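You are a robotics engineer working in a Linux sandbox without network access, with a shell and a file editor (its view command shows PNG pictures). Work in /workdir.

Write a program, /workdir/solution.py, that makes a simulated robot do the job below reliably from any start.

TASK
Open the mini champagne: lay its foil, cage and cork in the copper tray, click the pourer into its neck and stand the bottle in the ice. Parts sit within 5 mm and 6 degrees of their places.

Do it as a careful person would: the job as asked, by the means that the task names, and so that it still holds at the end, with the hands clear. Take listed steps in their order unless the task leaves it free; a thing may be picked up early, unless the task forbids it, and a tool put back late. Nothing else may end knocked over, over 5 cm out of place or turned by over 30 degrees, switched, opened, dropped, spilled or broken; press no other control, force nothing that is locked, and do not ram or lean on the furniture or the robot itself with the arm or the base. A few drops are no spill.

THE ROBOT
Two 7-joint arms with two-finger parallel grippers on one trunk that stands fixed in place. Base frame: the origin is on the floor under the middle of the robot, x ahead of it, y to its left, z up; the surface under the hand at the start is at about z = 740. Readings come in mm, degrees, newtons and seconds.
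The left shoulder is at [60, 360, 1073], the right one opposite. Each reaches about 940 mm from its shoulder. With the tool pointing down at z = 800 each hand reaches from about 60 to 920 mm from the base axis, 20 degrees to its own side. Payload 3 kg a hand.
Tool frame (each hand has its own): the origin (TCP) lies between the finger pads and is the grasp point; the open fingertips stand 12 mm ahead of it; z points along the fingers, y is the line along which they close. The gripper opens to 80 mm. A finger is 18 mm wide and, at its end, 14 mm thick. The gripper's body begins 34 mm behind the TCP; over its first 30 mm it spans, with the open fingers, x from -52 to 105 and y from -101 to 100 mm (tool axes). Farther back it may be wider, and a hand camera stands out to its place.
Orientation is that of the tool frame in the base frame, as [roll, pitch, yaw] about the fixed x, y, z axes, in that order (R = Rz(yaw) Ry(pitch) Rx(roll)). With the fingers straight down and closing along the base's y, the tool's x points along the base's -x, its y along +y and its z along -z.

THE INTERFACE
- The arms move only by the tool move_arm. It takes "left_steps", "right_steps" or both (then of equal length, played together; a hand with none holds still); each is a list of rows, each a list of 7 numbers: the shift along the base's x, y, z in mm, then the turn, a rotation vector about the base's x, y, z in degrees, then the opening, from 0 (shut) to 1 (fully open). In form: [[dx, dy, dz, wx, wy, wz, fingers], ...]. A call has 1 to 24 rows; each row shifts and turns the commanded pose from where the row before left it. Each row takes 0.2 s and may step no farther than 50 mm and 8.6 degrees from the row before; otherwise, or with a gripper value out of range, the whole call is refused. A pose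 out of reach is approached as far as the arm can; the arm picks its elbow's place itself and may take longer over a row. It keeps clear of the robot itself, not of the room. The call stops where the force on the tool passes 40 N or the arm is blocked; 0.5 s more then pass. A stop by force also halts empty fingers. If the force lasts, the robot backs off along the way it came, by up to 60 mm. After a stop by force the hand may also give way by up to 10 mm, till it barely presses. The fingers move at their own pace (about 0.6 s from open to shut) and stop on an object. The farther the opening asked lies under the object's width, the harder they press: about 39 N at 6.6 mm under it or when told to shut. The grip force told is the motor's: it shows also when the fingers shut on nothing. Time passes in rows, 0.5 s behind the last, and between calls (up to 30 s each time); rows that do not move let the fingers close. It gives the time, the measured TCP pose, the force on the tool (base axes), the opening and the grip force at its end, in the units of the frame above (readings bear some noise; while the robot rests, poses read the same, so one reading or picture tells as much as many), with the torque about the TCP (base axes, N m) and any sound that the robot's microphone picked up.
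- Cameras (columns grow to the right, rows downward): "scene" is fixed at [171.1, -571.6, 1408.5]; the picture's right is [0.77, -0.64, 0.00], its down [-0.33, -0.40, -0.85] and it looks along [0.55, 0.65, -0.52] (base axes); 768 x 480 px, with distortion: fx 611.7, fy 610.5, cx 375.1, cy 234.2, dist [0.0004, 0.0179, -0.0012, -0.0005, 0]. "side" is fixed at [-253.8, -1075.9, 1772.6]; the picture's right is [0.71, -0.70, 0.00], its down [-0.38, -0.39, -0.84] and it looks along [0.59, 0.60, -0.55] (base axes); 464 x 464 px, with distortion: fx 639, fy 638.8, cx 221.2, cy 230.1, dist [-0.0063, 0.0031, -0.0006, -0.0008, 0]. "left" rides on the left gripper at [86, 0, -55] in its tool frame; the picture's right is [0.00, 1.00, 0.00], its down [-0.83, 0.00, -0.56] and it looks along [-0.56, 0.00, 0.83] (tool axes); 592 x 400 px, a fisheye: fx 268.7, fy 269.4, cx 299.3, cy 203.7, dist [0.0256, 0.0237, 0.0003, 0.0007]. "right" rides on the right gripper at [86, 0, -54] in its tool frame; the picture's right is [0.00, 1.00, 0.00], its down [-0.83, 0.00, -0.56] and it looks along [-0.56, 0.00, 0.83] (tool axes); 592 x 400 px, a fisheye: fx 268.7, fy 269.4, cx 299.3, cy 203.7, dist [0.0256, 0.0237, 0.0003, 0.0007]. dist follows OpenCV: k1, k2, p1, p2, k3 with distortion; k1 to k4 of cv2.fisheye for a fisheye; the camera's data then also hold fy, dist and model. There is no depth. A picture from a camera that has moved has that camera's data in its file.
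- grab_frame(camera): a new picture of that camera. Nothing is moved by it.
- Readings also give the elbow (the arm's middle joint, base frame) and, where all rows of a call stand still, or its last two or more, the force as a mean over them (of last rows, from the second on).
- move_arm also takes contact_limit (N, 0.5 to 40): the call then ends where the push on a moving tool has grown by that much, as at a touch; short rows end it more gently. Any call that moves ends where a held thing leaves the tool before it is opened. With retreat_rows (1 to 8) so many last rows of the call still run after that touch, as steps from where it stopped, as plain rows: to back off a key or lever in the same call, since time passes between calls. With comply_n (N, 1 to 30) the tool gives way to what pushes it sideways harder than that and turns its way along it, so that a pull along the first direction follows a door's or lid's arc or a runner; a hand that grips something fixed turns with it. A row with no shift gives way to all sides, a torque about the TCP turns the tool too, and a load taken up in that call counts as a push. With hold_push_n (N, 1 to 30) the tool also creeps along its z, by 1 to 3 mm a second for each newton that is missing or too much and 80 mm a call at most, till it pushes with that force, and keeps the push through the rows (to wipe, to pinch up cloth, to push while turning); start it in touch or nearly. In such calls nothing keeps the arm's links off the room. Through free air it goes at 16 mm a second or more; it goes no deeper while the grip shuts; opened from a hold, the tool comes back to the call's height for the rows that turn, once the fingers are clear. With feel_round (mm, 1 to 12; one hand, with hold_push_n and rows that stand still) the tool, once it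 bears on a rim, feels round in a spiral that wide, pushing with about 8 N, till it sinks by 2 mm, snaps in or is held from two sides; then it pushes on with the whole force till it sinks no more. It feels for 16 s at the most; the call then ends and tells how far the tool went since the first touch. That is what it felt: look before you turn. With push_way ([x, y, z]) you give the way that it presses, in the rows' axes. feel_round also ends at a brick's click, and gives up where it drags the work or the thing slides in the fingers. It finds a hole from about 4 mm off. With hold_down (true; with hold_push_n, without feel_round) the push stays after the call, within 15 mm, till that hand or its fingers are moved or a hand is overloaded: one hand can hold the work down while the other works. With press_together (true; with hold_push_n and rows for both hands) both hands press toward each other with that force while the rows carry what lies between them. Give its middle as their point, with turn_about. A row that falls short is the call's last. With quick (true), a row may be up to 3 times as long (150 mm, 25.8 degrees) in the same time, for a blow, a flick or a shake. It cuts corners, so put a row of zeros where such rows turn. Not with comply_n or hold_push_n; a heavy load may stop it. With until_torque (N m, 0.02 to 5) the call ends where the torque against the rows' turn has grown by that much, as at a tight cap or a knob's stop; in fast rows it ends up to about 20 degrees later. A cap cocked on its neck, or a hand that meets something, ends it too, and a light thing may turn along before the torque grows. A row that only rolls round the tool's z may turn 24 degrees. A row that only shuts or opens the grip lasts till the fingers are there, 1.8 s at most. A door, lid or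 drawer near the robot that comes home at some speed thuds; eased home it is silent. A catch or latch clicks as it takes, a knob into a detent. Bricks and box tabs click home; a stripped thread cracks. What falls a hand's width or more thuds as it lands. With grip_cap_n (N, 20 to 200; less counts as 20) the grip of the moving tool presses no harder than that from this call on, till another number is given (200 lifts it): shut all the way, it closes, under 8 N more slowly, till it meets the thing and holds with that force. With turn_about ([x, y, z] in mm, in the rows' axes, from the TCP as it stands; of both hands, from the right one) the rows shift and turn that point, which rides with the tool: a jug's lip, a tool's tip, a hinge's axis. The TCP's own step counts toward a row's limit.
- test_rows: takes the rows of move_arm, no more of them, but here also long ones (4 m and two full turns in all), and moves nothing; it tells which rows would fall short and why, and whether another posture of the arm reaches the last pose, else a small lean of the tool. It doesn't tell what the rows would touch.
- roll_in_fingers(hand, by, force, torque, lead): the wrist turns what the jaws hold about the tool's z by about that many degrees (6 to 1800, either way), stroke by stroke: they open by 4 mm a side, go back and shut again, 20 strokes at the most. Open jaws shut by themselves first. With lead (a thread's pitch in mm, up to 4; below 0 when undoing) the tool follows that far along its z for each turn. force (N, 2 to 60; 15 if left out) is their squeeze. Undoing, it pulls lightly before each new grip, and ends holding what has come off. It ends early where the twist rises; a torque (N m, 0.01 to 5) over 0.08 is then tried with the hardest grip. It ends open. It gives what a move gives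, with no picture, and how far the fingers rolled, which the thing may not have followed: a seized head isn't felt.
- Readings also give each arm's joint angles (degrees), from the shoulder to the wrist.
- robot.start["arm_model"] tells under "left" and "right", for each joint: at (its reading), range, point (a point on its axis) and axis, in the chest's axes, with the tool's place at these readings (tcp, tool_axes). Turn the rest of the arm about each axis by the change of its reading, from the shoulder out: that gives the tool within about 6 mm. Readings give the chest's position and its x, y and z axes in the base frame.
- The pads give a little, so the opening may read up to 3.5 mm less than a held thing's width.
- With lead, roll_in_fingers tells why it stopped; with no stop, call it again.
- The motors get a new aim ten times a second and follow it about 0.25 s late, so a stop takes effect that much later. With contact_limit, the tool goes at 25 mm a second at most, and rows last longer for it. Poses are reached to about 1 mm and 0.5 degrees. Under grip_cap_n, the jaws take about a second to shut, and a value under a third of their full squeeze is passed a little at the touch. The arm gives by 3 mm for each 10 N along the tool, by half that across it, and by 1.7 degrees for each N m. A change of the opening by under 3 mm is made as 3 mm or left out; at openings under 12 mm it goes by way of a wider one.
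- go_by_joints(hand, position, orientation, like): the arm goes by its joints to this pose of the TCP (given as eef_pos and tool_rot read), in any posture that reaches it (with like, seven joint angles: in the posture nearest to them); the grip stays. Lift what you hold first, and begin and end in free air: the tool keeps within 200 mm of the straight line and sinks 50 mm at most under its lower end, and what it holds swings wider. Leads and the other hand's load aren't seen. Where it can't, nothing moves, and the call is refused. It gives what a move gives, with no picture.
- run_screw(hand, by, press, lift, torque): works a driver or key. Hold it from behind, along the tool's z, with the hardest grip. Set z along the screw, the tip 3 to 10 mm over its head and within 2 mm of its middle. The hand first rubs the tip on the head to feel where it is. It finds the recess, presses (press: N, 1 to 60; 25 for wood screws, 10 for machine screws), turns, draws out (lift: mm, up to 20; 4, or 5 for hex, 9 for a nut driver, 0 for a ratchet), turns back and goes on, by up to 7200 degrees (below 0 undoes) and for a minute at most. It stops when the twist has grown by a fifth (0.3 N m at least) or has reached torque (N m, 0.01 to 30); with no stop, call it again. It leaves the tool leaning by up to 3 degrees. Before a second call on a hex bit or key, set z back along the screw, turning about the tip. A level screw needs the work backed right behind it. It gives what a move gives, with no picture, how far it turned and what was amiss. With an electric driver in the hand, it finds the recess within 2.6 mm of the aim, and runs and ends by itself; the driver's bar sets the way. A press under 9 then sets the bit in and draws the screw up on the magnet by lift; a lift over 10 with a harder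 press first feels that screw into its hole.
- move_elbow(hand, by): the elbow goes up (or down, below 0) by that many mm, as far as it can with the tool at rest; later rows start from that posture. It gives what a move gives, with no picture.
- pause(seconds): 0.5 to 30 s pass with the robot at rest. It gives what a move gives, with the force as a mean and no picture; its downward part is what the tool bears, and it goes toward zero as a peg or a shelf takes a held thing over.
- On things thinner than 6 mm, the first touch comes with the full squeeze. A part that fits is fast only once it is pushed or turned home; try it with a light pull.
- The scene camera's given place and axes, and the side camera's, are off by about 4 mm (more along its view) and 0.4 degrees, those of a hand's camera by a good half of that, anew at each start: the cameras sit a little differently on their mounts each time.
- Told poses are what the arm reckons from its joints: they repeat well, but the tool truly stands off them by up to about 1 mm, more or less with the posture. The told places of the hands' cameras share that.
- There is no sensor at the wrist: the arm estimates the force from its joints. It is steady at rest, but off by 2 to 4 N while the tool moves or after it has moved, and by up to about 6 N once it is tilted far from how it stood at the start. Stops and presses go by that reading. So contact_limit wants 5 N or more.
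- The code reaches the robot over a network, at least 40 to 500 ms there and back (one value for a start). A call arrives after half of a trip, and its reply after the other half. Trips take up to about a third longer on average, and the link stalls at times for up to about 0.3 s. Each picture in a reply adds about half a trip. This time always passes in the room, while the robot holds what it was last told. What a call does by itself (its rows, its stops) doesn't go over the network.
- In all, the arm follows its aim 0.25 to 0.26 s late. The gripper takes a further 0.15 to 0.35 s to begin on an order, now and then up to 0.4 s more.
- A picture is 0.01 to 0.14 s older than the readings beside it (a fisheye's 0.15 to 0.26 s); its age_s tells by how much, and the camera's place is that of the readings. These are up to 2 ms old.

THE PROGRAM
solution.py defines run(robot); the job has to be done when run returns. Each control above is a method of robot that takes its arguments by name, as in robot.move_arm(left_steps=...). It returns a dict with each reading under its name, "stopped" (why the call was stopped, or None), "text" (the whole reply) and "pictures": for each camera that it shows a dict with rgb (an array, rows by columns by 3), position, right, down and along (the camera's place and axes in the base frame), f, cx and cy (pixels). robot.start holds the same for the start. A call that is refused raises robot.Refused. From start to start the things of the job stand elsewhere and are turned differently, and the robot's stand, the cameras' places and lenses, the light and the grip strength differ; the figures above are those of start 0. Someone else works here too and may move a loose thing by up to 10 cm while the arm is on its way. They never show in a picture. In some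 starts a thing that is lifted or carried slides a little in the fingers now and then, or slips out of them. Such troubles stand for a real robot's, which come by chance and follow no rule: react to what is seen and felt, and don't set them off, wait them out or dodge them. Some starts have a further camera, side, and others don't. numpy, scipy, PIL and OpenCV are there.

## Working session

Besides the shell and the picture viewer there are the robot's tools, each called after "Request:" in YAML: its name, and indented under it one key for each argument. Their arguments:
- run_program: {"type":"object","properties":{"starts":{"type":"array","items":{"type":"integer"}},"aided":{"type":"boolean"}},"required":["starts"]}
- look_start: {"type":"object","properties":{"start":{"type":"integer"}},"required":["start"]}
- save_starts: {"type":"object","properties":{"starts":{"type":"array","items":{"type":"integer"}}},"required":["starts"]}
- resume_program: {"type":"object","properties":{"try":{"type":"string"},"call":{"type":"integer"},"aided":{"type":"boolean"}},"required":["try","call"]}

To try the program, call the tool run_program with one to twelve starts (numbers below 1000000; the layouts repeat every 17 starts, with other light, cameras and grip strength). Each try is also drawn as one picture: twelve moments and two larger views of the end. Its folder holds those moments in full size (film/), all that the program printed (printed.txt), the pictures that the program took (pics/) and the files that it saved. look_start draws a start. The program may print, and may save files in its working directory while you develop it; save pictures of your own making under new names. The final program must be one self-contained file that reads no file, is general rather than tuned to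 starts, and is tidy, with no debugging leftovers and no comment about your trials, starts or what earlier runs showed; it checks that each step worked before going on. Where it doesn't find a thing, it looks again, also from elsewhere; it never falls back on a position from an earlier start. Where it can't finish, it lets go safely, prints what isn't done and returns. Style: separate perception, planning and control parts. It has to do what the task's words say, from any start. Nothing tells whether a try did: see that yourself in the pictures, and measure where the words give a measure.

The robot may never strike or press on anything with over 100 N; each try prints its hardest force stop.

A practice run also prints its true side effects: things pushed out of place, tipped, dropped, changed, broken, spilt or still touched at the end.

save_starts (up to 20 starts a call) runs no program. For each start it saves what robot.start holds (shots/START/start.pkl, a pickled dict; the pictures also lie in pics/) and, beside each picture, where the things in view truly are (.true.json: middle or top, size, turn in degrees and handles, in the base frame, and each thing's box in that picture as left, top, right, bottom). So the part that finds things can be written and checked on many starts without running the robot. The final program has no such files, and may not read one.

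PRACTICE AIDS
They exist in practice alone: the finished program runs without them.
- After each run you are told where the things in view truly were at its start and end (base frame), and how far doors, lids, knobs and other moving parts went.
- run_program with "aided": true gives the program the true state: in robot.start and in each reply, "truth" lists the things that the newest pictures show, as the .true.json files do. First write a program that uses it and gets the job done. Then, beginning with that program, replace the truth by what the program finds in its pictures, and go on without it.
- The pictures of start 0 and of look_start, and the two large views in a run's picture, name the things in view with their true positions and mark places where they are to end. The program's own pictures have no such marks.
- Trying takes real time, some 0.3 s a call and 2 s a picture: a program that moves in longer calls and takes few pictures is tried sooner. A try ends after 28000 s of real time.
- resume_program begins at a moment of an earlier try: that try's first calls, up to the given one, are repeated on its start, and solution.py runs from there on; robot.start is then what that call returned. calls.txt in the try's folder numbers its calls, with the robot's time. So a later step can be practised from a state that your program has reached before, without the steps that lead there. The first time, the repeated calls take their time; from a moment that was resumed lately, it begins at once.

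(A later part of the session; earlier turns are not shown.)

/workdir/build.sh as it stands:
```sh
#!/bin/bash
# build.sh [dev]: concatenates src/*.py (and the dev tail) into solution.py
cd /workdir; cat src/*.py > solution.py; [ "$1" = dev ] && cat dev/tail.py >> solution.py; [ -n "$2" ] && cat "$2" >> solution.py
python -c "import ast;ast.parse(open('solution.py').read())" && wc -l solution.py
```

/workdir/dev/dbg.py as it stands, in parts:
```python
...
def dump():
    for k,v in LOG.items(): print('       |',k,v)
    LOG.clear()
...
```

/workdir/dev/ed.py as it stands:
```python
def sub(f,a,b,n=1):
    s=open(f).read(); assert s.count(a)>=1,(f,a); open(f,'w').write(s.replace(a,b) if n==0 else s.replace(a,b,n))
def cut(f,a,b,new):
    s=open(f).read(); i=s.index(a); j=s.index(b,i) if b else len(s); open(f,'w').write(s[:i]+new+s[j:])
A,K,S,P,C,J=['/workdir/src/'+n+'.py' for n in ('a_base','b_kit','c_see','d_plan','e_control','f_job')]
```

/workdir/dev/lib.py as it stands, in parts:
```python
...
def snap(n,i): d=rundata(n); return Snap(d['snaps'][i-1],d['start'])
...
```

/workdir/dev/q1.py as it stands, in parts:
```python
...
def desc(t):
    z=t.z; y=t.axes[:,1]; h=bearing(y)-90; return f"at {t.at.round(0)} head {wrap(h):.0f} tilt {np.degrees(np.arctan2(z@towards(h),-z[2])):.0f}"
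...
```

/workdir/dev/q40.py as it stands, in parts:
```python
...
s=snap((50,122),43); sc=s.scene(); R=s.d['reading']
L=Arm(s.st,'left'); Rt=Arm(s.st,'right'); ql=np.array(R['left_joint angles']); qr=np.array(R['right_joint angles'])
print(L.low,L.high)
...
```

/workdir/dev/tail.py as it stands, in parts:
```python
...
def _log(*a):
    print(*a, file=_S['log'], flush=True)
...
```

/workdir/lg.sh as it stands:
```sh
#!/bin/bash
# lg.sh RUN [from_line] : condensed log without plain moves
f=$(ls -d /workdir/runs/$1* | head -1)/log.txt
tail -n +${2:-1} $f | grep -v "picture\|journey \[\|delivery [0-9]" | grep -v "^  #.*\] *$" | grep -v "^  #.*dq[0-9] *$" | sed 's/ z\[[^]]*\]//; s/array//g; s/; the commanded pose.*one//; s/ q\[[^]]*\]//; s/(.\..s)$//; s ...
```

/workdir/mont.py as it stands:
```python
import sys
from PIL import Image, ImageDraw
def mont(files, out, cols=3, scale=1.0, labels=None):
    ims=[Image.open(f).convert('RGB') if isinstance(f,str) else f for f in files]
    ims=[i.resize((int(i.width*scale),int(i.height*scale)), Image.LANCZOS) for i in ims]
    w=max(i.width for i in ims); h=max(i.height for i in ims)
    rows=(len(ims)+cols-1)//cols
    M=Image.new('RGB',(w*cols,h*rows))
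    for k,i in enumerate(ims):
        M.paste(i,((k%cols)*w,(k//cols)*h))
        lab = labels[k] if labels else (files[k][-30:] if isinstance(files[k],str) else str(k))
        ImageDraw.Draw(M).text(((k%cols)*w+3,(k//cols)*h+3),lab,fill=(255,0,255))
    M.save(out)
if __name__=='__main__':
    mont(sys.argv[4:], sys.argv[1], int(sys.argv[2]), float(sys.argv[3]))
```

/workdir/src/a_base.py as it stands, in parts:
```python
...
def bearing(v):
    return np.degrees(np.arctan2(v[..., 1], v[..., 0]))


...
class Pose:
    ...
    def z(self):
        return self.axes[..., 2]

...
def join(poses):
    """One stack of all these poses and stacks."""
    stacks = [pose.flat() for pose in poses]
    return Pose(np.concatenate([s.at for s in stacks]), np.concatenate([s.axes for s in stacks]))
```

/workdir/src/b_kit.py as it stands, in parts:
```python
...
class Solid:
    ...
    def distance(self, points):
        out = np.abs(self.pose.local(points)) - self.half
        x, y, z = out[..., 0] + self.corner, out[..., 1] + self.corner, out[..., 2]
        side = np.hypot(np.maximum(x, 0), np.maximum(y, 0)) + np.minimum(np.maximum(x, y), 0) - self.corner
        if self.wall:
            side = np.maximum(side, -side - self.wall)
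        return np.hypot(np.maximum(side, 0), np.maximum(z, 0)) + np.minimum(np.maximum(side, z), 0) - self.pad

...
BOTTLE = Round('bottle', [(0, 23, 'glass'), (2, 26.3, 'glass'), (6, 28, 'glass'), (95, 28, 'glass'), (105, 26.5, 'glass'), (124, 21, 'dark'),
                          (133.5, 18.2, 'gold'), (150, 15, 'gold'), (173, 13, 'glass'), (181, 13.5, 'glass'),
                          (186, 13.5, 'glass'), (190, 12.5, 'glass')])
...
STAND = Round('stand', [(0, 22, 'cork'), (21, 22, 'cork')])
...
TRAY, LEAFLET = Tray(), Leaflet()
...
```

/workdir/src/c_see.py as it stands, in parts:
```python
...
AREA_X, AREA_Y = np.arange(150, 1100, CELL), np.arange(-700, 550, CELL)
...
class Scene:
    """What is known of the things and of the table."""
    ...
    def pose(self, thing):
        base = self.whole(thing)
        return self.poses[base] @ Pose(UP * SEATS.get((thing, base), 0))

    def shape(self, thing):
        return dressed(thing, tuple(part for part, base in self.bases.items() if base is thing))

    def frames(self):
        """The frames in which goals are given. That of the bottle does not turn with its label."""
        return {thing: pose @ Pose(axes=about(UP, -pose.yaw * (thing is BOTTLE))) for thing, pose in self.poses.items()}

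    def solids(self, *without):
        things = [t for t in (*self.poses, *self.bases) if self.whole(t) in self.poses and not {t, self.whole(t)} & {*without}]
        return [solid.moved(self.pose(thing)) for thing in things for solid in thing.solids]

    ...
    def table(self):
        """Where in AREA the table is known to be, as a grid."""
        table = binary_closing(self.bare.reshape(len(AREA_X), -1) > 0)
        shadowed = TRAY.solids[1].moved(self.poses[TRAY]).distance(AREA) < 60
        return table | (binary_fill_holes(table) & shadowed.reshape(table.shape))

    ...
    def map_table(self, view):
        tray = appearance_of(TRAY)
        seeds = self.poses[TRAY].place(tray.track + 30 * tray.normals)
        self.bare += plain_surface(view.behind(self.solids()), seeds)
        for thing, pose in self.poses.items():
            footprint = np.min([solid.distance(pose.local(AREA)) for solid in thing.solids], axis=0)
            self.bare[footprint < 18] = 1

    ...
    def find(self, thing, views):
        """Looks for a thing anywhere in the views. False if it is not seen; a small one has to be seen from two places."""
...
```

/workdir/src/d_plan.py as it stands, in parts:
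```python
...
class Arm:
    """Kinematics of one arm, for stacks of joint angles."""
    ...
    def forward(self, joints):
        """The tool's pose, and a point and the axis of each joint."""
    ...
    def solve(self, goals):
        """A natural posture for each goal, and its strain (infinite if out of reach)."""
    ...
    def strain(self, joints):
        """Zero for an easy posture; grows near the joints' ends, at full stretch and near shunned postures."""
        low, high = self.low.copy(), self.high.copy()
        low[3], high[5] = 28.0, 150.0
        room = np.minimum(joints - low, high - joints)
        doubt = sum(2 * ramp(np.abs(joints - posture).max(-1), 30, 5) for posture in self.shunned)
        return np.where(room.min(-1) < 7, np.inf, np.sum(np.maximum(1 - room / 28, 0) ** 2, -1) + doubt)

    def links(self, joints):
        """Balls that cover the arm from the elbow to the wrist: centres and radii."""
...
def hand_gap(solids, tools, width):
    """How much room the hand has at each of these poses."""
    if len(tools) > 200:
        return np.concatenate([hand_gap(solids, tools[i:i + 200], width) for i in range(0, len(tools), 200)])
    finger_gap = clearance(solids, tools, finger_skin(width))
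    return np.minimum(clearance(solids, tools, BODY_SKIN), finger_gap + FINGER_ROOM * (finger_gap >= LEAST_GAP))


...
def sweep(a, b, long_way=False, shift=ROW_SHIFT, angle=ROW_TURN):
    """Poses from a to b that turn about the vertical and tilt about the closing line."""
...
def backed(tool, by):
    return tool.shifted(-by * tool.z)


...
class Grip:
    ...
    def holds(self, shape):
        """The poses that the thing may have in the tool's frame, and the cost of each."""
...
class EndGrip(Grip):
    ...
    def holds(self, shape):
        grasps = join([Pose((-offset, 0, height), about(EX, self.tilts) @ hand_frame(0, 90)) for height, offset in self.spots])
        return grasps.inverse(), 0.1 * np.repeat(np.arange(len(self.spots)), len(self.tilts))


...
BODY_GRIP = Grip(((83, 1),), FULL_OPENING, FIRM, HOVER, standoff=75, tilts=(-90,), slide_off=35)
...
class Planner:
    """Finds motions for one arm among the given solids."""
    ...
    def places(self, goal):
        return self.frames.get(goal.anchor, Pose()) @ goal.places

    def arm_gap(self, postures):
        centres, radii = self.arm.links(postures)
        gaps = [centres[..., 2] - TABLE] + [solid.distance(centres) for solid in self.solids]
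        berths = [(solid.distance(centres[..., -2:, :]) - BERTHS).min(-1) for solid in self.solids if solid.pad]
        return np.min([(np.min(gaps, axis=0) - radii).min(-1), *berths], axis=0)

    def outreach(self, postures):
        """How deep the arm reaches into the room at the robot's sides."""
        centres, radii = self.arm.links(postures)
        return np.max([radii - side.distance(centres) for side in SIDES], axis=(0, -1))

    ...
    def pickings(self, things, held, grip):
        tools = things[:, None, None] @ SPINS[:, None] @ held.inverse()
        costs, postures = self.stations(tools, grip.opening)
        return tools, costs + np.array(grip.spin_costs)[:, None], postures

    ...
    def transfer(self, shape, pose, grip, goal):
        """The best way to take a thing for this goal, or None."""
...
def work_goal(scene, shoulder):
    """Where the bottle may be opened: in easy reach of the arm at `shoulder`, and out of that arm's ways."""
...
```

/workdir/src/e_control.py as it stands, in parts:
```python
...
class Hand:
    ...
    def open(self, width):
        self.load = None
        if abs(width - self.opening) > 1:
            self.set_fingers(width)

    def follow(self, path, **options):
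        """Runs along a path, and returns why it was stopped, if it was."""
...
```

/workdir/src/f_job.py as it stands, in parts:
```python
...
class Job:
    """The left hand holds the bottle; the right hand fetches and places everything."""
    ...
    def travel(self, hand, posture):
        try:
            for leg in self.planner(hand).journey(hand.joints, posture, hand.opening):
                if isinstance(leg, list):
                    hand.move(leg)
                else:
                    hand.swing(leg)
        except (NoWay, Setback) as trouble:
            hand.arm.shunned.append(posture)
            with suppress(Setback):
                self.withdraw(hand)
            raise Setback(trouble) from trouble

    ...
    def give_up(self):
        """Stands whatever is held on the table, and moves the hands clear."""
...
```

View /workdir/runs/060_start142/film.png

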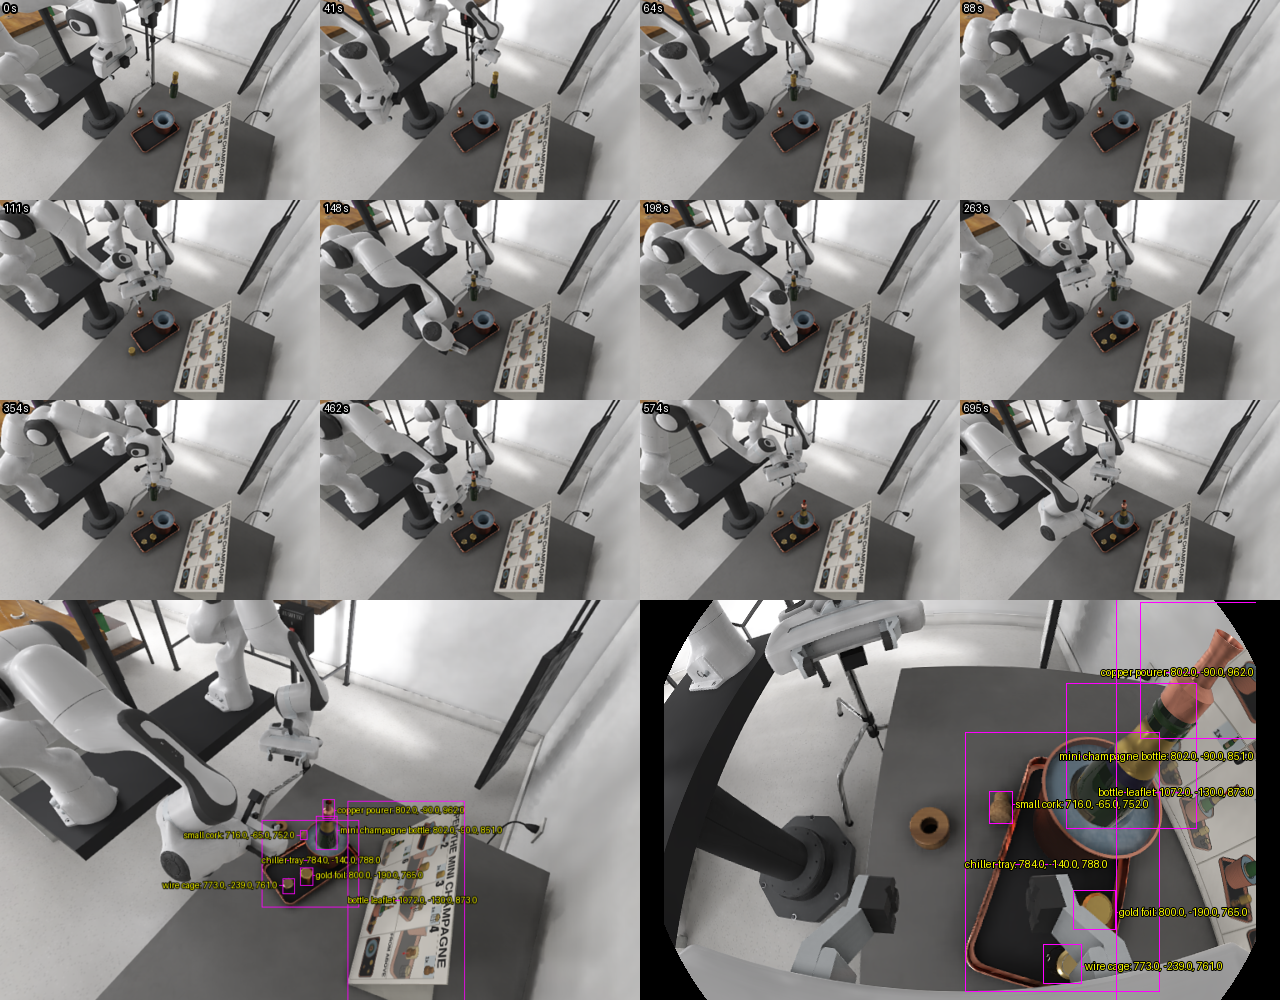

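```bash
cd /workdir/dev; cat > /tmp/e.py <<'E'
from ed import *
sub(J,"        except (NoWay, Setback) as trouble:\n            job.give_up()","        except Exception as trouble:    # whatever has gone wrong, the hands let go safely\n            job.give_up()")
E
PYTHONPATH=. python /tmp/e.py; cd ..; cat >> dev/tail.py <<'E'
_gu = Job.give_up
def _g(self): _log(_tb.format_exc()); _gu(self)
Job.give_up = _g
E
./build.sh dev
```

```text
2450 solution.py
```

Request:
run_program:
  starts: [158,157,160,154,156,166,168,165]
  aided: true

```text
start 158: the program ran to its end; ended at 59 s after 21 calls; force stops 0; side effects: none; picture: runs/061_start158/film.png
truly, at the start (base frame, mm): chiller tray middle [584.0, -57.0, 788.0], turned -167.0 degrees; mini champagne bottle middle [317.0, -5.0, 835.0], turned 121.0 degrees; gold foil middle [317.0, -5.0, 932.0], turned 121.0 degrees; copper pourer middle [540.0, -215.0, 777.0], turned 0.0 degrees; bottle leaflet middle [560.0, 236.0, 873.0], turned -11.0 degrees
truly, at the end (base frame, mm): chiller tray middle [584.0, -57.0, 788.0], turned -167.0 degrees; mini champagne bottle middle [317.0, -5.0, 835.0], turned 121.0 degrees; gold foil middle [317.0, -5.0, 932.0], turned 121.0 degrees; copper pourer middle [540.0, -215.0, 777.0], turned 0.0 degrees; bottle leaflet middle [560.0, 236.0, 873.0], turned -11.0 degrees
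Trying again, since the left arm was stopped: the pose is out of reach.
Trying again, since the left arm was stopped: the pose is out of reach.
Trying again, since the left arm has no clear way.
Trying again, since the left arm has no clear way.
Trying again, since the left arm has no clear way.
Trying again, since the left arm was stopped: the pose is out of reach.
Trying again, since the left arm has no clear way.
Trying again, since the left arm was stopped: the pose is out of reach.
Trying again, since the left arm has no clear way.
Trying again, since the left arm was stopped: the pose is out of reach.
Stopped, since the bottle does not get to its place. Not done: take hold of the bottle; lay the foil in the tray; lay the cage in the tray; lay the cork in the tray; click the pourer into the neck; put right what has been moved in the tray; stand the bottle in the ice; see that the pourer still holds; see that the parts are in place; move the hands clear.
calls 20 pictures 5 cpu 35s time 59s
rss 281
SCORE foil 254.3/z932/t0 bottle 323.0/z835/t0 yaws -72 pourer z777

start 157: the program ran to its end; ended at 588 s after 306 calls; force stops 0; side effects: none; picture: runs/061_start157/film.png
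truly, at the start (base frame, mm): chiller tray middle [819.0, -111.0, 788.0], turned -56.0 degrees; mini champagne bottle middle [738.0, 188.0, 835.0], turned 162.0 degrees; gold foil middle [738.0, 188.0, 932.0], turned 162.0 degrees; copper pourer middle [635.0, 10.0, 777.0], turned -90.0 degrees
truly, at the end (base frame, mm): chiller tray middle [777.0, -126.0, 788.0], turned -55.0 degrees; mini champagne bottle middle [745.0, -83.0, 851.0], turned -53.0 degrees; gold foil middle [829.0, -139.0, 765.0], turned 126.0 degrees; wire cage middle [852.0, -190.0, 761.0], turned -55.0 degrees; small cork middle [785.0, -199.0, 761.0], turned -12.0 degrees; copper pourer middle [745.0, -83.0, 962.0], turned 66.0 degrees
The job is done.
calls 305 pictures 48 cpu 102s time 588s
rss 388
SCORE foil 0.5/z765/t0 cage 0.5/z761/t0 cork 0.7/z761/t180 bottle 2.1/z851/t0 yaws 0 2 pourer z962

start 160: the program ran to its end; ended at 541 s after 280 calls; force stops 0; side effects: none; picture: runs/061_start160/film.png
truly, at the start (base frame, mm): chiller tray middle [873.0, -170.0, 788.0], turned 61.0 degrees; mini champagne bottle middle [709.0, 62.0, 835.0], turned -32.0 degrees; gold foil middle [709.0, 62.0, 932.0], turned -32.0 degrees; copper pourer middle [685.0, -140.0, 777.0], turned -90.0 degrees
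truly, at the end (base frame, mm): chiller tray middle [832.0, -178.0, 788.0], turned 84.0 degrees; mini champagne bottle middle [827.0, -234.0, 851.0], turned 83.0 degrees; gold foil middle [802.0, -134.0, 765.0], turned -46.0 degrees; wire cage middle [819.0, -81.0, 761.0], turned 83.0 degrees; small cork middle [874.0, -118.0, 761.0], turned 168.0 degrees; copper pourer middle [827.0, -234.0, 962.0], turned 8.0 degrees
The job is done.
calls 279 pictures 42 cpu 91s time 540s
rss 382
SCORE foil 0.8/z765/t0 cage 1.9/z761/t0 cork 1.1/z761/t180 bottle 1.5/z851/t0 yaws -1 -1 pourer z962

start 154: the program ran to its end; ended at 584 s after 271 calls; force stops 0; side effects: none; picture: runs/061_start154/film.png
truly, at the start (base frame, mm): chiller tray middle [824.0, -166.0, 788.0], turned -68.0 degrees; mini champagne bottle middle [768.0, 147.0, 835.0], turned 167.0 degrees; gold foil middle [768.0, 147.0, 932.0], turned 167.0 degrees; copper pourer middle [635.0, -90.0, 777.0], turned -90.0 degrees
truly, at the end (base frame, mm): chiller tray middle [824.0, -166.0, 788.0], turned -68.0 degrees; mini champagne bottle middle [805.0, -113.0, 851.0], turned -67.0 degrees; gold foil middle [870.0, -191.0, 765.0], turned 122.0 degrees; wire cage middle [882.0, -244.0, 761.0], turned -69.0 degrees; small cork middle [817.0, -239.0, 761.0], turned -36.0 degrees; copper pourer middle [805.0, -113.0, 962.0], turned 58.0 degrees
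The job is done.
calls 270 pictures 43 cpu 65s time 583s
rss 385
SCORE foil 1.8/z765/t0 cage 1.1/z761/t0 cork 1.2/z761/t180 bottle 2.6/z851/t0 yaws -1 1 pourer z962

start 156: the program ran to its end; ended at 439 s after 218 calls; force stops 0; side effects: none; picture: runs/061_start156/film.png
truly, at the start (base frame, mm): chiller tray middle [751.0, -59.0, 788.0], turned -176.0 degrees; mini champagne bottle middle [621.0, 134.0, 835.0], turned -165.0 degrees; gold foil middle [621.0, 134.0, 932.0], turned -165.0 degrees; copper pourer middle [585.0, -40.0, 777.0], turned -90.0 degrees
truly, at the end (base frame, mm): chiller tray middle [751.0, -59.0, 788.0], turned -176.0 degrees; mini champagne bottle middle [806.0, -53.0, 851.0], turned -171.0 degrees; gold foil middle [714.0, -96.0, 765.0], turned 146.0 degrees; wire cage middle [657.0, -91.0, 761.0], turned -166.0 degrees; small cork middle [682.0, -28.0, 761.0], turned -96.0 degrees; copper pourer middle [806.0, -53.0, 962.0], turned -94.0 degrees
The job is done.
calls 217 pictures 36 cpu 67s time 438s
rss 375
SCORE foil 0.8/z765/t0 cage 1.1/z761/t0 cork 1.8/z761/t180 bottle 2.2/z851/t0 yaws 10 5 pourer z962

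start 166: the program ran to its end; ended at 544 s after 237 calls; force stops 0; side effects: none; picture: runs/061_start166/film.png
truly, at the start (base frame, mm): chiller tray middle [821.0, -152.0, 788.0], turned 88.0 degrees; mini champagne bottle middle [774.0, 129.0, 835.0], turned -166.0 degrees; gold foil middle [774.0, 129.0, 932.0], turned -166.0 degrees; copper pourer middle [685.0, -90.0, 777.0], turned -90.0 degrees
truly, at the end (base frame, mm): chiller tray middle [798.0, -190.0, 788.0], turned 89.0 degrees; mini champagne bottle middle [799.0, -245.0, 851.0], turned 92.0 degrees; gold foil middle [765.0, -147.0, 765.0], turned 176.0 degrees; wire cage middle [775.0, -96.0, 761.0], turned 88.0 degrees; small cork middle [835.0, -124.0, 761.0], turned -36.0 degrees; copper pourer middle [799.0, -245.0, 962.0], turned 167.0 degrees
The job is done.
calls 236 pictures 39 cpu 86s time 543s
rss 427
SCORE foil 2.7/z765/t0 cage 1.5/z761/t0 cork 1.8/z761/t180 bottle 2.0/z851/t0 yaws -1 3 pourer z962

start 168: the program ran to its end; ended at 475 s after 246 calls; force stops 0; side effects: none; picture: runs/061_start168/film.png
truly, at the start (base frame, mm): chiller tray middle [795.0, -60.0, 788.0], turned 107.0 degrees; mini champagne bottle middle [686.0, 188.0, 835.0], turned -129.0 degrees; gold foil middle [686.0, 188.0, 932.0], turned -129.0 degrees; copper pourer middle [585.0, -40.0, 777.0], turned -90.0 degrees
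truly, at the end (base frame, mm): chiller tray middle [795.0, -60.0, 788.0], turned 107.0 degrees; mini champagne bottle middle [812.0, -112.0, 851.0], turned 112.0 degrees; gold foil middle [748.0, -30.0, 765.0], turned -162.0 degrees; small cork middle [811.0, 14.0, 761.0], turned 17.0 degrees; copper pourer middle [812.0, -112.0, 962.0], turned 165.0 degrees
The job is done.
calls 245 pictures 38 cpu 64s time 475s
rss 392
SCORE foil 2.7/z765/t0 cage 0.8/z761/t0 cork 2.2/z761/t180 bottle 1.1/z851/t0 yaws 1 5 pourer z962

start 165: the program ran to its end; ended at 643 s after 288 calls; force stops 0; side effects: none; picture: runs/061_start165/film.png
truly, at the start (base frame, mm): chiller tray middle [777.0, -208.0, 788.0], turned -3.0 degrees; mini champagne bottle middle [662.0, 100.0, 835.0], turned 125.0 degrees; gold foil middle [662.0, 100.0, 932.0], turned 125.0 degrees; copper pourer middle [635.0, -90.0, 777.0], turned -90.0 degrees
truly, at the end (base frame, mm): chiller tray middle [737.0, -222.0, 788.0], turned -2.0 degrees; mini champagne bottle middle [683.0, -221.0, 851.0], turned -4.0 degrees; gold foil middle [780.0, -189.0, 765.0], turned 95.0 degrees; wire cage middle [836.0, -201.0, 761.0], turned -6.0 degrees; small cork middle [802.0, -258.0, 761.0], turned -27.0 degrees; copper pourer middle [683.0, -221.0, 962.0], turned 135.0 degrees
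The job is done.
calls 287 pictures 45 cpu 96s time 642s
rss 424
SCORE foil 1.9/z765/t0 cage 3.3/z761/t0 cork 1.8/z761/t180 bottle 1.3/z851/t0 yaws -4 -2 pourer z962
```

```bash
cd /workdir; cut -c1-250 runs/061_start158/log.txt | head -60
```

```text
  #2 picture 1 left
  #4 picture 2 right
  #6 picture 3 left
  #8 picture 4 right
    journey [6] (0.0s)
  #9 7s r 6  [ 540.7 -390.4 1080.3] h35 t-0 l0 F[-1.1  1.1  0.1] w80.0/0 q[  6 -12  -9 130  -2  62 -37]  
  #11 picture 5 right
    find tray True [584.  -57.9 740. ] y-167.4 z[0. 0. 1.] ERR [ -0.   -0.9 -48. ] yaw -0.4 tilt 0.0/0 (0.2s)
    find leaflet True [544.  139.6 740. ] y-10.5 z[0. 0. 1.]  (0.6s)
    find stand True [ 539.9 -216.   740. ] y-0.0 z[0. 0. 1.] ERR [ -0.1  -1.  -37. ] yaw -0.0 tilt 0.0/0 (1.4s)
    find bottle True [318.8  -6.5 740. ] y124.0 z[-0.  0.  1.] ERR [ 1.5 -1.3 -0. ] yaw 3.0 tilt 0.2/0 (1.3s)
    journey [1] (0.0s)
  #12 27s r 1  [ 539.4 -389.8 1079.8] h35 t0 l0 F[-0.9  0.  -0.3] w80.0/0 q[  6 -12  -9 131  -2  61 -37]  
    journey [33] (0.2s)
    journey ['J', 'J', 33] (0.3s)
  #13 31s l J  [ 287.9  -40.3 1030.6] h-44 t-7 l23 F[1.  1.4 0.3] w80.0/0 q[-14 -19  77 128  -2  70  19] dq2 
  #14 34s l J  [208.4 -95.6 995.9] h-55 t-16 l5 F[1.8 1.  2.4] w80.0/0 q[ 74   3  -2 124   0  70  18] dq3 
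  #15 40s l 24  [226.3 -43.8 922.3] h-120 t-48 l3 F[-0.8  1.1  1. ] w80.0/0 q[ 18  36  69 121 -52 100  -5]  
    approach raised Setback(Setback('the left arm was stopped: the pose is out of reach')) (0.9s)
    journey [15] (0.6s)
  #16 42s l 15  [226.3 -43.8 922.4] h-120 t-48 l3 F[-0.7  1.3  0.8] w80.0/0 q[ 18  36  69 121 -52 100  -5]  
    approach raised Setback(Setback('the left arm was stopped: the pose is out of reach')) (1.8s)
    journey raised NoWay('the left arm has no clear way') (0.5s)
    approach raised Setback(NoWay('the left arm has no clear way')) (1.4s)
    journey raised NoWay('the left arm has no clear way') (0.6s)
    approach raised Setback(NoWay('the left arm has no clear way')) (1.8s)
    journey raised NoWay('the left arm has no clear way') (0.5s)
    approach raised Setback(NoWay('the left arm has no clear way')) (1.8s)
    journey [15] (0.6s)
  #17 50s l 15  [226.3 -43.8 922.3] h-120 t-48 l3 F[-0.7  1.2  1. ] w80.0/0 q[ 18  36  69 121 -52 100  -5]  
    approach raised Setback(Setback('the left arm was stopped: the pose is out of reach')) (1.9s)
    journey raised NoWay('the left arm has no clear way') (0.5s)
    approach raised Setback(NoWay('the left arm has no clear way')) (1.5s)
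    journey [13] (0.4s)
  #18 54s l 13  [226.3 -43.8 922.4] h-120 t-48 l3 F[-0.7  1.   0.9] w80.0/0 q[ 18  36  69 121 -52 100  -5]  
    approach raised Setback(Setback('the left arm was stopped: the pose is out of reach')) (1.2s)
    journey raised NoWay('the left arm has no clear way') (0.5s)
    approach raised Setback(NoWay('the left arm has no clear way')) (1.3s)
    journey [15] (0.6s)
  #19 57s l 15  [226.3 -43.8 922.4] h-120 t-48 l3 F[-0.7  0.9  0.8] w80.0/0 q[ 18  36  69 121 -52 100  -5]  
    approach raised Setback(Setback('the left arm was stopped: the pose is out of reach')) (1.4s)
Traceback (most recent call last):
  File "solution.py", line 2340, in run
    persevere(step)
    ~~~~~~~~~^^^^^^
  File "solution.py", line 1927, in persevere
    return step()
  File "solution.py", line 2270, in hold_bottle
    self.handle(hand, BOTTLE, lambda _: work_goal(self.scene, self.right.arm.shoulder), plan, finish)
    ~~~~~~~~~~~^^^^^^^^^^^^^^^^^^^^^^^^^^^^^^^^^^^^^^^^^^^^^^^^^^^^^^^^^^^^^^^^^^^^^^^^^^^^^^^^^^^^^^
  File "solution.py", line 2215, in handle
    raise NoWay(f'the {thing.name} does not get to its place')
<run_path>.NoWay: the bottle does not get to its place

  #20 59s r 3  [ 493.7 -435.9 1033.7] h35 t0 l0 F[-0.6  1.2  0.3] w80.0/0 q[  3 -16 -13 142  -4  54 -42]  
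SCORE foil 254.3/z932/t0 bottle 323.0/z835/t0 yaws -72 pourer z777
```

```bash
cd /workdir; ./lg.sh 061_start156 | grep -i "bottle\|cage\|twist\|label\|tray" | cut -c1-150
```

```text
 find tray True [749.9 -59.8 740. ] y-175.3 ERR [ -1.1 -0.8 -48. ] yaw 0.7 tilt 0.0/0 
 find bottle True [620.8 132.2 739.7] y-162.0 ERR [ 0.1 -1.7 -0.3] yaw 3.0 tilt 0.2/0 
 confirm bottle True [621.9 133.7 740.3] y-162.0 ERR [ 1.1 -0.6 0.2] yaw 3.0 tilt 0.2/0 
 approach bottle cost 1.4 pick [621.6 134.3 823.3] h118 t-90 l-0 anchor None 
 !! bottle MOVED by [ 0. 0. 25.] now [621. 134. 860.] yaw -165.0 tilt 0
 confirm bottle True [581.8 128.2 740.6] y-156.6 ERR [ 1. -2.2 0.6] yaw 11.4 tilt 0.6/0 
 approach foil cost 0.5 pick [580.1 129.5 943.6] h103 t30 l-0 anchor tray 
 confirm tray True [750.5 -59.9 740. ] y-175.6 ERR [ -0.5 -0.9 -48. ] yaw 0.4 tilt 0.0/0 
 label_is_clear False 
 confirm bottle True [579.5 130.1 739.8] y-170.6 ERR [-0.4 -0.9 -0.2] yaw -2.6 tilt 0.0/0 
 label_is_clear False 
 confirm bottle True [579. 130.3 739.9] y-170.6 ERR [-0.9 -0.9 -0.1] yaw -2.6 tilt 0.1/0 
 label_is_clear False 
 confirm bottle True [579. 130.2 739.9] y-171.6 ERR [-0.9 -0.9 -0.1] yaw -3.6 tilt 0.1/0 
 confirm bottle True [579.1 130.2 739.9] y-171.6 ERR [-0.6 -0.8 -0.1] yaw -3.6 tilt 0.2/0 
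 approach cage cost 0.5 pick [579.8 130.3 943.9] h8 t-0 l0 anchor tray 
 confirm tray True [750.5 -59.5 740. ] y-175.7 ERR [ -0.5 -0.5 -48. ] yaw 0.3 tilt 0.0/0 
 twist 6.0 err 1.3
 confirm tray True [750.4 -59.4 740. ] y-175.8 ERR [ -0.6 -0.4 -48. ] yaw 0.2 tilt 0.0/0 
 twist -1.0 err 0.5
 confirm cage True [656.5 -91.3 744. ] y-176.1 ERR [-0.5 -0.3 0.5] yaw -10.1 tilt 0.0/0 
 misplacement cage 1.0 views 1 
 confirm bottle True [579.2 129.5 739.4] y-171.6 ERR [-0.7 -1.1 -0.6] yaw -4.6 tilt 0.3/0 
 approach cork cost 0.6 pick [ 600. -296.6 772. ] h104 t-7 l0 anchor tray 
 confirm tray True [750.5 -58.7 740. ] y-175.6 ERR [ -0.5 0.3 -48. ] yaw 0.4 tilt 0.0/0 
 approach pourer cost 0.4 pick [584.8 -39.7 781. ] h-150 t0 l0 anchor bottle 
 confirm bottle True [580.6 132.1 740. ] y-171.6 ERR [1.5 1.2 0. ] yaw -4.6 tilt 0.1/0 
 confirm tray True [750.6 -58.6 740. ] y-175.5 ERR [ -0.4 0.4 -48. ] yaw 0.5 tilt 0.0/0 
 confirm cage True [656.6 -91.5 744. ] y-176.1 ERR [-0.4 -0.5 0.5] yaw -10.1 tilt 0.0/0 
 misplacement cage 1.0 views 2 
 label_is_clear False 
 confirm bottle True [571.8 119.8 739.5] y176.4 ERR [-0. -0.1 -0.5] yaw -2.6 tilt 0.1/0 
 label_is_clear False 
 confirm bottle True [571.4 119.7 739.6] y176.4 ERR [-0.4 -0.3 -0.4] yaw -2.6 tilt 0.1/0 
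 label_is_clear True 
 confirm bottle True [571.6 119.5 739.8] y176.4 ERR [-0.3 -0.2 -0.2] yaw -2.6 tilt 0.2/0 
 approach bottle cost 0.7 pick [571.9 120.1 905.8] h-94 t-52 l-0 anchor tray 
 !! bottle MOVED by [-1. 0. 25.] now [571. 120. 860.] yaw 180.0 tilt 0
 confirm tray True [750.6 -58.5 740. ] y-175.5 ERR [ -0.4 0.5 -48. ] yaw 0.5 tilt 0.0/0 
 confirm bottle True [804.9 -54. 756.2] y-175.7 ERR [-0.9 -0.4 0.2] yaw -4.7 tilt 0.4/0 
 misplacement bottle 1.3 views 1 
 confirm tray True [750. -58.6 740. ] y-175.5 ERR [ -1. 0.4 -48. ] yaw 0.5 tilt 0.0/0 
 confirm cage True [656.6 -91.5 744. ] y-176.1 ERR [-0.4 -0.5 0.5] yaw -10.1 tilt 0.0/0 
 misplacement cage 1.0 views 3 
SCORE foil 0.8/z765/t0 cage 1.1/z761/t0 cork 1.8/z761/t180 bottle 2.2/z851/t0 yaws 10 5 pourer z962
```

View /workdir/runs/061_start158/film.png

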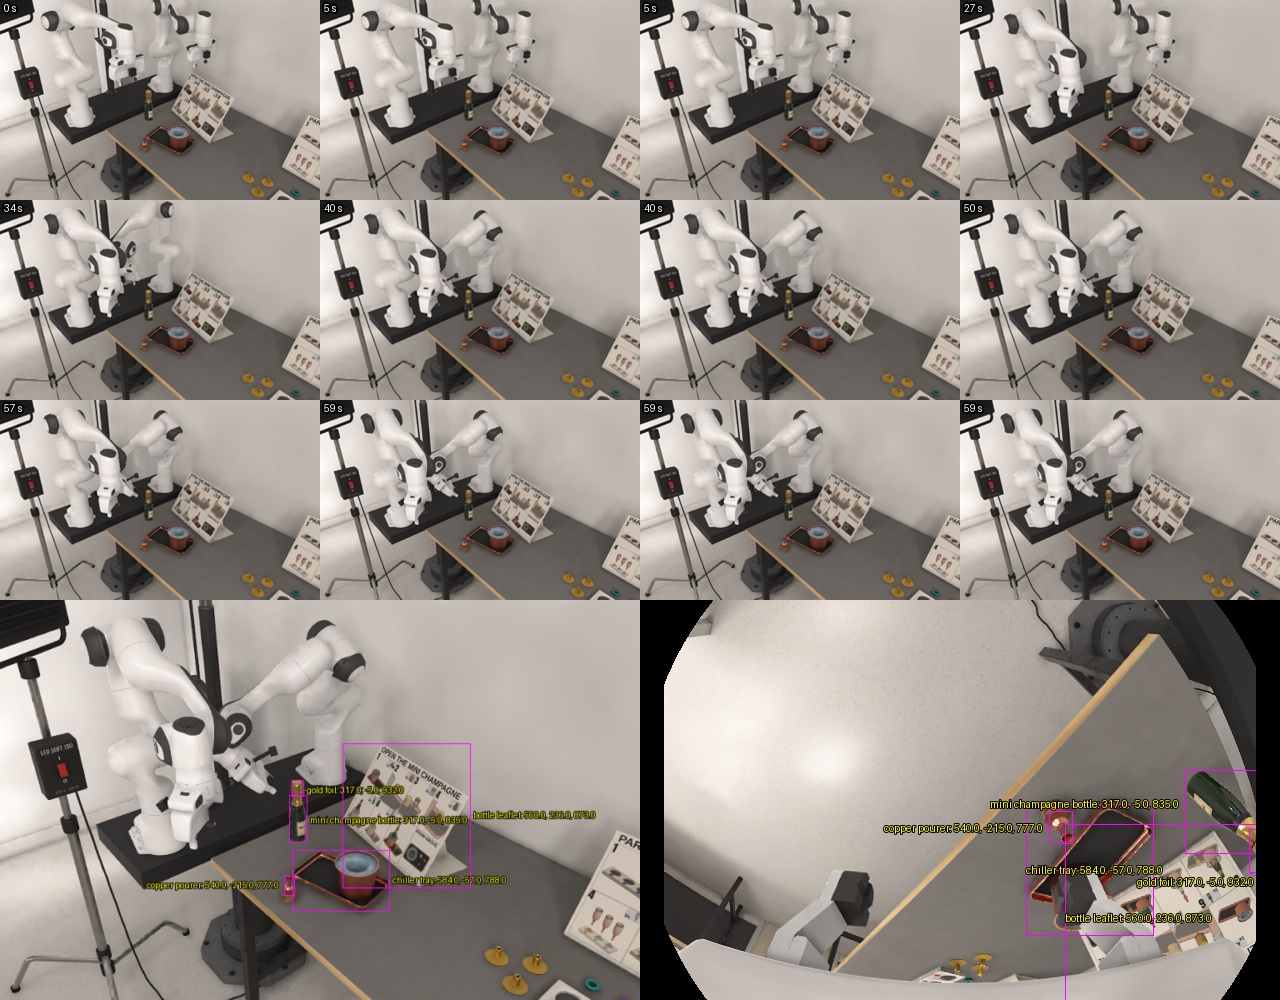

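```bash
cd /workdir; sed -n 13,17p runs/061_start158/calls.txt | cut -c1-400; for d in runs/*_start5 runs/*_start124 runs/*_start141 runs/*_start22; do [ -f $d/log.txt ] && { echo $d; grep -m1 "find bottle" $d/log.txt | cut -c1-80; grep -m1 -B6 "approach bottle" $d/log.txt | grep -v "picture\|confirm" | cut -c1-150; tail -1 $d/log.txt | cut -c1-150; }; done 2>/dev/null | tail -32; cat dev/q1.py | head -80
```

```text
13 30.8 s go_by_joints
14 34.0 s go_by_joints
15 39.8 s move_arm
16 42.3 s move_arm
17 50.0 s move_arm
runs/026_start5
    find bottle True [307.   -5.4 739.9] y122.0 z[0. 0. 1.] ERR [-9.7  0.8 -0.1]
    approach raised Setback('go_by_joints was refused: it found no way there; nothing moved') (0.6s)
runs/031_start5
    find bottle True [307.   -5.7 740. ] y122.0 z[0. 0. 1.] ERR [-9.7  0.5  0. ]
  #13 39s r 5  [ 390.4 -380.5 1080.4] h35 t0 l-0 F[-1.3 -1.   0.2] w80.1 q[  1 -41  -4 154  -3  66 -36]  
runs/038_start5
    find bottle True [312.5  -2.3 739.8] y122.0 z[ 0. -0.  1.] ERR [-4.3  3.7 -0
    journey [1] (0.0s)
  #20 47s l 1  [249.1  22.7 823.3] h160 t-90 l-0 F[-2.5 -0.1  0.8] w80.1 q[ 123   36  -26  154 -100   77    9]  
    approach bottle cost 3.1 pick [320.4  -3.3 823.7] h158 t-90 l-0 anchor None (1.8s)
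  #178 366s r 1  [ 540.1 -390.1 1079.5] h35 t0 l-0 F[-0.4 -2.9 -2.5] w53.5 q[ -2 -12  -2 131   0  61 -38]  
# offline: survey from the start pictures, then plan the whole job kinematically
from lib import *
import dbg
if os.environ.get('V'): dbg.on()
def desc(t):
    z=t.z; y=t.axes[:,1]; h=bearing(y)-90; return f"at {t.at.round(0)} head {wrap(h):.0f} tilt {np.degrees(np.arctan2(z@towards(h),-z[2])):.0f}"
def survey(s):
    st=start(s); sc=Scene(); V=[]
    for h in ('left','right'):
        tool=tool_of(st,h); V.append(View(st['pictures'][h],calibrate_camera(st['pictures'][h],tool),hand_solids(tool,80)))
    for th in (TRAY,LEAFLET,STAND,BOTTLE):
        if not sc.find(th,V): print('   not found',th.name)
    T=truth_of(s)['mini champagne bottle']
    if BOTTLE not in sc.poses: sc.poses[BOTTLE]=Pose(np.array(T['centre'])*[1,1,0]+740*UP,about(UP,T['yaw']))
    for v in V: sc.map_table(v)
    if s%17==5: sc.bare[(AREA[:,0]>240)&(AREA[:,0]<450)&(AREA[:,1]>-290)&(AREA[:,1]<130)]=1
    print('  bottle err',(sc.poses[BOTTLE].at-T['centre'])[:2],wrap(sc.poses[BOTTLE].yaw-T['yaw']).round(1))
    return st,sc
def sim(s):
    t0=time.time(); st,sc=survey(s); print('START',s,f'{time.time()-t0:.1f}s')
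    arms={h:Arm(st,h) for h in ('left','right')}; q={h:np.array(st[h+'_joint angles'],float) for h in arms}; w={'left':80,'right':80}
    def planner(h,*wo):
        o='left' if h=='right' else 'right'
        return Planner(arms[h],sc.solids(*wo)+arms[o].solids(q[o],w[o]),sc.poses)
    def execute(h,thing,T):
        dbg.dump()
        if T is None: raise NoWay('no transfer')
        A=arms[h]; g=T.load.grip
        legs=planner(h).journey(q[h],T.posture,g.opening); q[h]=T.posture
        q[h]=A.track(q[h],sweep(A.forward(q[h])[0],T.pick)+sweep(T.pick,T.pick.shifted(g.lift*UP)))[0][-1]
        sc.take(thing); P=planner(h); local,path=P.delivery(q[h],T.pick.shifted(g.lift*UP),T.load,T.goal)
        end=P.frames.get(T.goal.anchor,Pose())@local; place=end@T.load.held.inverse()
        q[h]=A.track(q[h],path+sweep(place.shifted(UP*T.goal.rise),place)+sweep(place,backed(place,g.standoff))*(h=='right'))[0][-1]
        print(f"  {h[0]} {thing.name:7s} cost {T.cost:.1f} legs {[len(l) if isinstance(l,list) else 'J' for l in legs]} pick {desc(T.pick)} -> {desc(place)} rows {len(path)} top {max([0]+[p.at[2] for p in path]):.0f} {'ANCHOR' if T.goal.anchor else ''} lean {angle_between(end.z,UP):.0f} {time.time()-t0:.1f}s q {q[h].round().astype(int)}")
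        if abs(end.z[2])>.7: end=T.load.shape.resting(T.load.shape.middle(end),turn(np.degrees(np.cross(end.z,UP*np.sign(end.z[2]))))@end.axes,740) if not T.goal.anchor else end
        elif thing is CORK: end=CORK.resting(CORK.middle(end),about(UP,bearing(end.z))@about(EY,76),740)
        dbg.LOG.clear(); sc.put(thing,end); return T.goal.anchor
    def tow(place):
        T=planner('right',TRAY).tow(sc.pose(TRAY),place); A=arms['right']
        if T is None: raise NoWay('no tow')
        legs=planner('right').journey(q['right'],T.posture,52); end=backed(place@T.load.held.inverse(),110)
        q['right']=A.track(T.posture,sweep(A.forward(T.posture)[0],end))[0][-1]
        print(f"  tow {(place.at-sc.pose(TRAY).at)[:2].round()} cost {T.cost:.1f} legs {[len(l) if isinstance(l,list) else 'J' for l in legs]} {desc(T.pick)}"); sc.note(TRAY,place,[])
    q['right']=arms['right'].solve(PARKED[None])[0][0]
    home=sc.pose(TRAY); t0=time.time(); near=tray_in_reach(sc,arms['right']); print(f'  tray plan {time.time()-t0:.0f}s',near is not None and wrap(near.yaw-home.yaw).round())
    if near is not None: tow(near); q['right']=arms['right'].solve(PARKED[None])[0][0]
    t0=time.time(); T=planner('left',BOTTLE).transfer(sc.shape(BOTTLE),sc.pose(BOTTLE),BODY_GRIP,work_goal(sc,arms['right'].shoulder))
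    execute('left',BOTTLE,T); w['left']=56
    for th in (FOIL,CAGE,CORK,POURER,BOTTLE):
        if th is BOTTLE:
            A=arms['left']; a=A.forward(q['left'])[0]; b=backed(a,75); q['left']=A.track(q['left'],sweep(a,b))[0][-1]; w['left']=80
        for hop in range(4):
            t0=time.time(); P=planner('right',th)
            T=plan_transfer(P,sc.shape(th),sc.pose(th),GRIPS[th],NECK_GOAL if th is POURER else tray_goal(th,th in (CAGE,BOTTLE) and hop<3),staging_spots(sc,th,sc.pose(th).at,arms['right'].shoulder,P.solids))
            if T is None: dbg.dump(); print('  NO WAY',th.name); sc.take(th); break
            if execute('right',th,T): break
        if th is POURER: sc.take(POURER); sc.bases[POURER]=BOTTLE
if __name__=='__main__':
    for s in map(int,sys.argv[1:]):
        try: sim(s)
        except NoWay as e: dbg.dump(); print('  NOWAY',e)
```

```bash
cd /workdir/dev; export OMP_NUM_THREADS=1 OPENBLAS_NUM_THREADS=1
cat > q66.py <<'E'
from lib import *
from q1 import desc
run=(61,158); S=[snap(run,i) for i in (3,4,5)]; st=S[0].st; sc=Scene(); V=[s.view for s in S]
for th in (TRAY,LEAFLET,STAND,BOTTLE): sc.find(th,V)
for v in V: sc.map_table(v)
pickle.dump(({k.name:(np.array(v.at),np.array(v.axes)) for k,v in sc.poses.items()},sc.bare),open('/tmp/sc158.pkl','wb'))
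L,R=Arm(st,'left'),Arm(st,'right'); r=S[2].d['reading']; qr=np.array(r['right_joint angles']); ql=np.array(r['left_joint angles'])
P=Planner(L,sc.solids(BOTTLE)+R.solids(qr,80),sc.frames()); goal=work_goal(sc,R.shoulder)
print('ranges',L.low,L.high); print('spots',goal.places.at[:,:2].round().tolist(),goal.costs[:,0].round(1))
held,hc=BODY_GRIP.holds(sc.shape(BOTTLE)); picks,costs,post=(a[0] for a in P.pickings(sc.pose(BOTTLE)[None],held,BODY_GRIP))
for k in range(36):
    t=picks[k,0]; q,s=L.solve(t[None]); 
    if t.z[0]>-0.2:
        c,w=P.follow(q[0],sweep(t,backed(t,75),shift=17),80)
        print(round(bearing(t.z)),'cost',costs[k,0].round(1),'strain',s[0].round(1),'hand',hand_gap(P.solids,t[None],80).round(),'arm',P.arm_gap(q).round(),'out',P.outreach(q).round(),q[0].round(),'wait',round(c,1),w.round() if w is not None else None)
T=P.transfer(sc.shape(BOTTLE),sc.pose(BOTTLE),BODY_GRIP,goal); print(T.cost,desc(T.pick),T.posture.round())
q=np.array([18,36,69,121,-52,100,-5.]); c,rad=L.links(q); print('stuck links',c.round(),[round(float((s.distance(c)-rad).min())) for s in R.solids(qr,80)[-11:]],'own col',(L.column.distance(c)-rad).round())
t=L.forward(q)[0]; print(hand_gap(P.solids,t[None],80),P.arm_gap(q),L.strain(q))
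tab=sc.table(); 
for i in range(0,60,2): print(int(AREA_X[i]),''.join('#' if b else '.' for b in tab[i,::-2]))
E
python q66.py
```

```text
ranges [-164.  -99. -164.    6. -164.  -33. -209.] [164.  99. 164. 174. 164. 179. 119.]
spots [[400.0, 100.0], [430.0, 90.0], [400.0, 70.0], [370.0, 120.0], [460.0, 90.0], [400.0, 40.0], [430.0, 60.0], [490.0, 90.0], [520.0, 90.0], [380.0, 20.0], [460.0, 60.0], [550.0, 80.0], [580.0, 80.0], [610.0, 80.0], [360.0, 0.0], [490.0, 60.0]] [0.4 0.6 0.6 0.8 1.  1.1 1.1 1.3 1.6 1.7 1.8 1.9 2.1 2.4 2.4 2.5]
-56 cost inf strain inf hand [32.] arm [-136.] out [-28.] [164.  98. -30. 170. -44.   2.  20.] wait inf None
-46 cost inf strain inf hand [32.] arm [3.] out [-169.] [164.  99. -55. 154. -78. -12.  41.] wait inf None
-36 cost inf strain inf hand [32.] arm [-6.] out [-169.] [164.  99. -57. 156. -45. -19.   8.] wait inf None
-26 cost 0.9 strain 0.0 hand [32.] arm [30.] out [-187.] [ 117.   40.  -33.  151. -119.   74.   14.] wait 0.4 [ 123.   36.  -27.  157. -108.   78.   14.]
-16 cost 1.2 strain 0.0 hand [32.] arm [30.] out [-191.] [ 118.   40.  -34.  147. -106.   71.    8.] wait 0.0 [125.  36. -27. 151. -95.  75.   6.]
-6 cost 1.5 strain 0.0 hand [32.] arm [30.] out [-194.] [119.  41. -34. 143. -94.  69.   0.] wait 0.0 [125.  38. -28. 145. -83.  74.  -2.]
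4 cost 2.0 strain 0.0 hand [32.] arm [30.] out [-199.] [118.  42. -33. 138. -82.  69.  -7.] wait 0.0 [123.  40. -27. 139. -72.  75.  -9.]
14 cost 2.4 strain 0.0 hand [32.] arm [30.] out [-204.] [116.  44. -32. 133. -70.  72. -13.] wait 0.0 [121.  43. -27. 131. -62.  78. -16.]
24 cost 2.9 strain 0.0 hand [32.] arm [31.] out [-210.] [114.  46. -31. 128. -60.  76. -19.] wait 0.0 [118.  46. -27. 123. -53.  82. -22.]
34 cost 3.4 strain 0.0 hand [32.] arm [31.] out [-216.] [111.  48. -30. 122. -51.  81. -24.] wait 0.3 [115.  50. -26. 114. -45.  88. -27.]
44 cost 4.0 strain 0.0 hand [32.] arm [31.] out [-223.] [108.  51. -29. 115. -43.  87. -28.] wait inf [110.  54. -26. 105. -38.  95. -30.]
54 cost 4.5 strain 0.0 hand [32.] arm [31.] out [-228.] [104.  54. -28. 108. -36.  93. -30.] wait inf [106.  59. -26.  95. -32. 102. -33.]
64 cost 5.0 strain 0.0 hand [32.] arm [31.] out [-232.] [100.  57. -27. 101. -30. 101. -32.] wait inf [100.  64. -25.  85. -27. 111. -35.]
74 cost 5.4 strain 0.0 hand [32.] arm [26.] out [-235.] [ 96.  60. -26.  94. -24. 108. -32.] wait inf [ 95.  69. -25.  73. -22. 119. -36.]
84 cost 5.8 strain 0.0 hand [32.] arm [24.] out [-236.] [ 91.  63. -26.  87. -18. 115. -31.] wait inf [ 88.  75. -25.  60. -17. 129. -36.]
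94 cost 6.1 strain 0.0 hand [33.] arm [31.] out [-236.] [ 86.  65. -25.  80. -12. 122. -29.] wait inf [ 80.  84. -25.  42. -12. 141. -34.]
-96 cost inf strain 0.0 hand [-3.] arm [-40.] out [-130.] [ 69.  40. -34. 149. 127. 109.   9.] wait inf [ 65.  43. -41. 152. 116. 117.   5.]
-86 cost inf strain 0.1 hand [4.] arm [-9.] out [-134.] [ 75.  39. -33. 154. 142. 109.  11.] wait inf [ 71.  43. -40. 160. 132. 119.   7.]
-76 cost inf strain inf hand [31.] arm [15.] out [-143.] [ 82.  38. -33. 158. 160. 108.  14.] wait inf None
-66 cost inf strain inf hand [30.] arm [30.] out [-113.] [ 74.  33. -21. 160. 164. 104.   9.] wait inf None
3.071661333057481 at [318.  -6. 823.] head 154 tilt -90 [ 123.   36.  -27.  157. -108.   78.   14.]
stuck links [[ 284.  228. 1279.]
 [ 188.  216. 1343.]
 [ 201.  314. 1277.]
 [ 250.  105. 1309.]
 [ 224.   42. 1259.]
 [ 143.   25. 1211.]
 [ 113.  -22. 1168.]
 [  98.  -87. 1122.]
 [ 160. -118. 1130.]
 [ 136. -180. 1072.]] [225, 301, 218, 276, 264, 332, 352, 355, 312, 386, 21] own col [134. 152.  72. 192. 201. 188. 220. 266. 309. 371.]
[35.] 21.377940073050297 0.0
150 ...............................................................
170 ...............................................................
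190 ...............................................................
210 ...............................................................
230 ...............................................................
250 ........................#################...................#..
270 ..........................################...................#.
290 ..........................################...................#.
310 .................###......################...................#.
330 ................#######...################.....................
350 ..........################################.....................
370 ........##################################.....................
390 ........##################################.....................
410 .........#################################.....................
430 .........#################################.....................
450 .........#################################.....................
470 .........#################################.....................
490 .........#################################.....................
510 .........#################################.....................
530 ..........################################.....................
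550 ..........################################.....................
570 ..........################################.....................
590 ..........################################.....................
610 ..........################################.....................
630 ...........###############################.....................
650 ...........###############################.....................
670 ...........###############################.....................
690 ...........###############################.....................
710 ...........###############################.....................
730 ............##############################.....................
```

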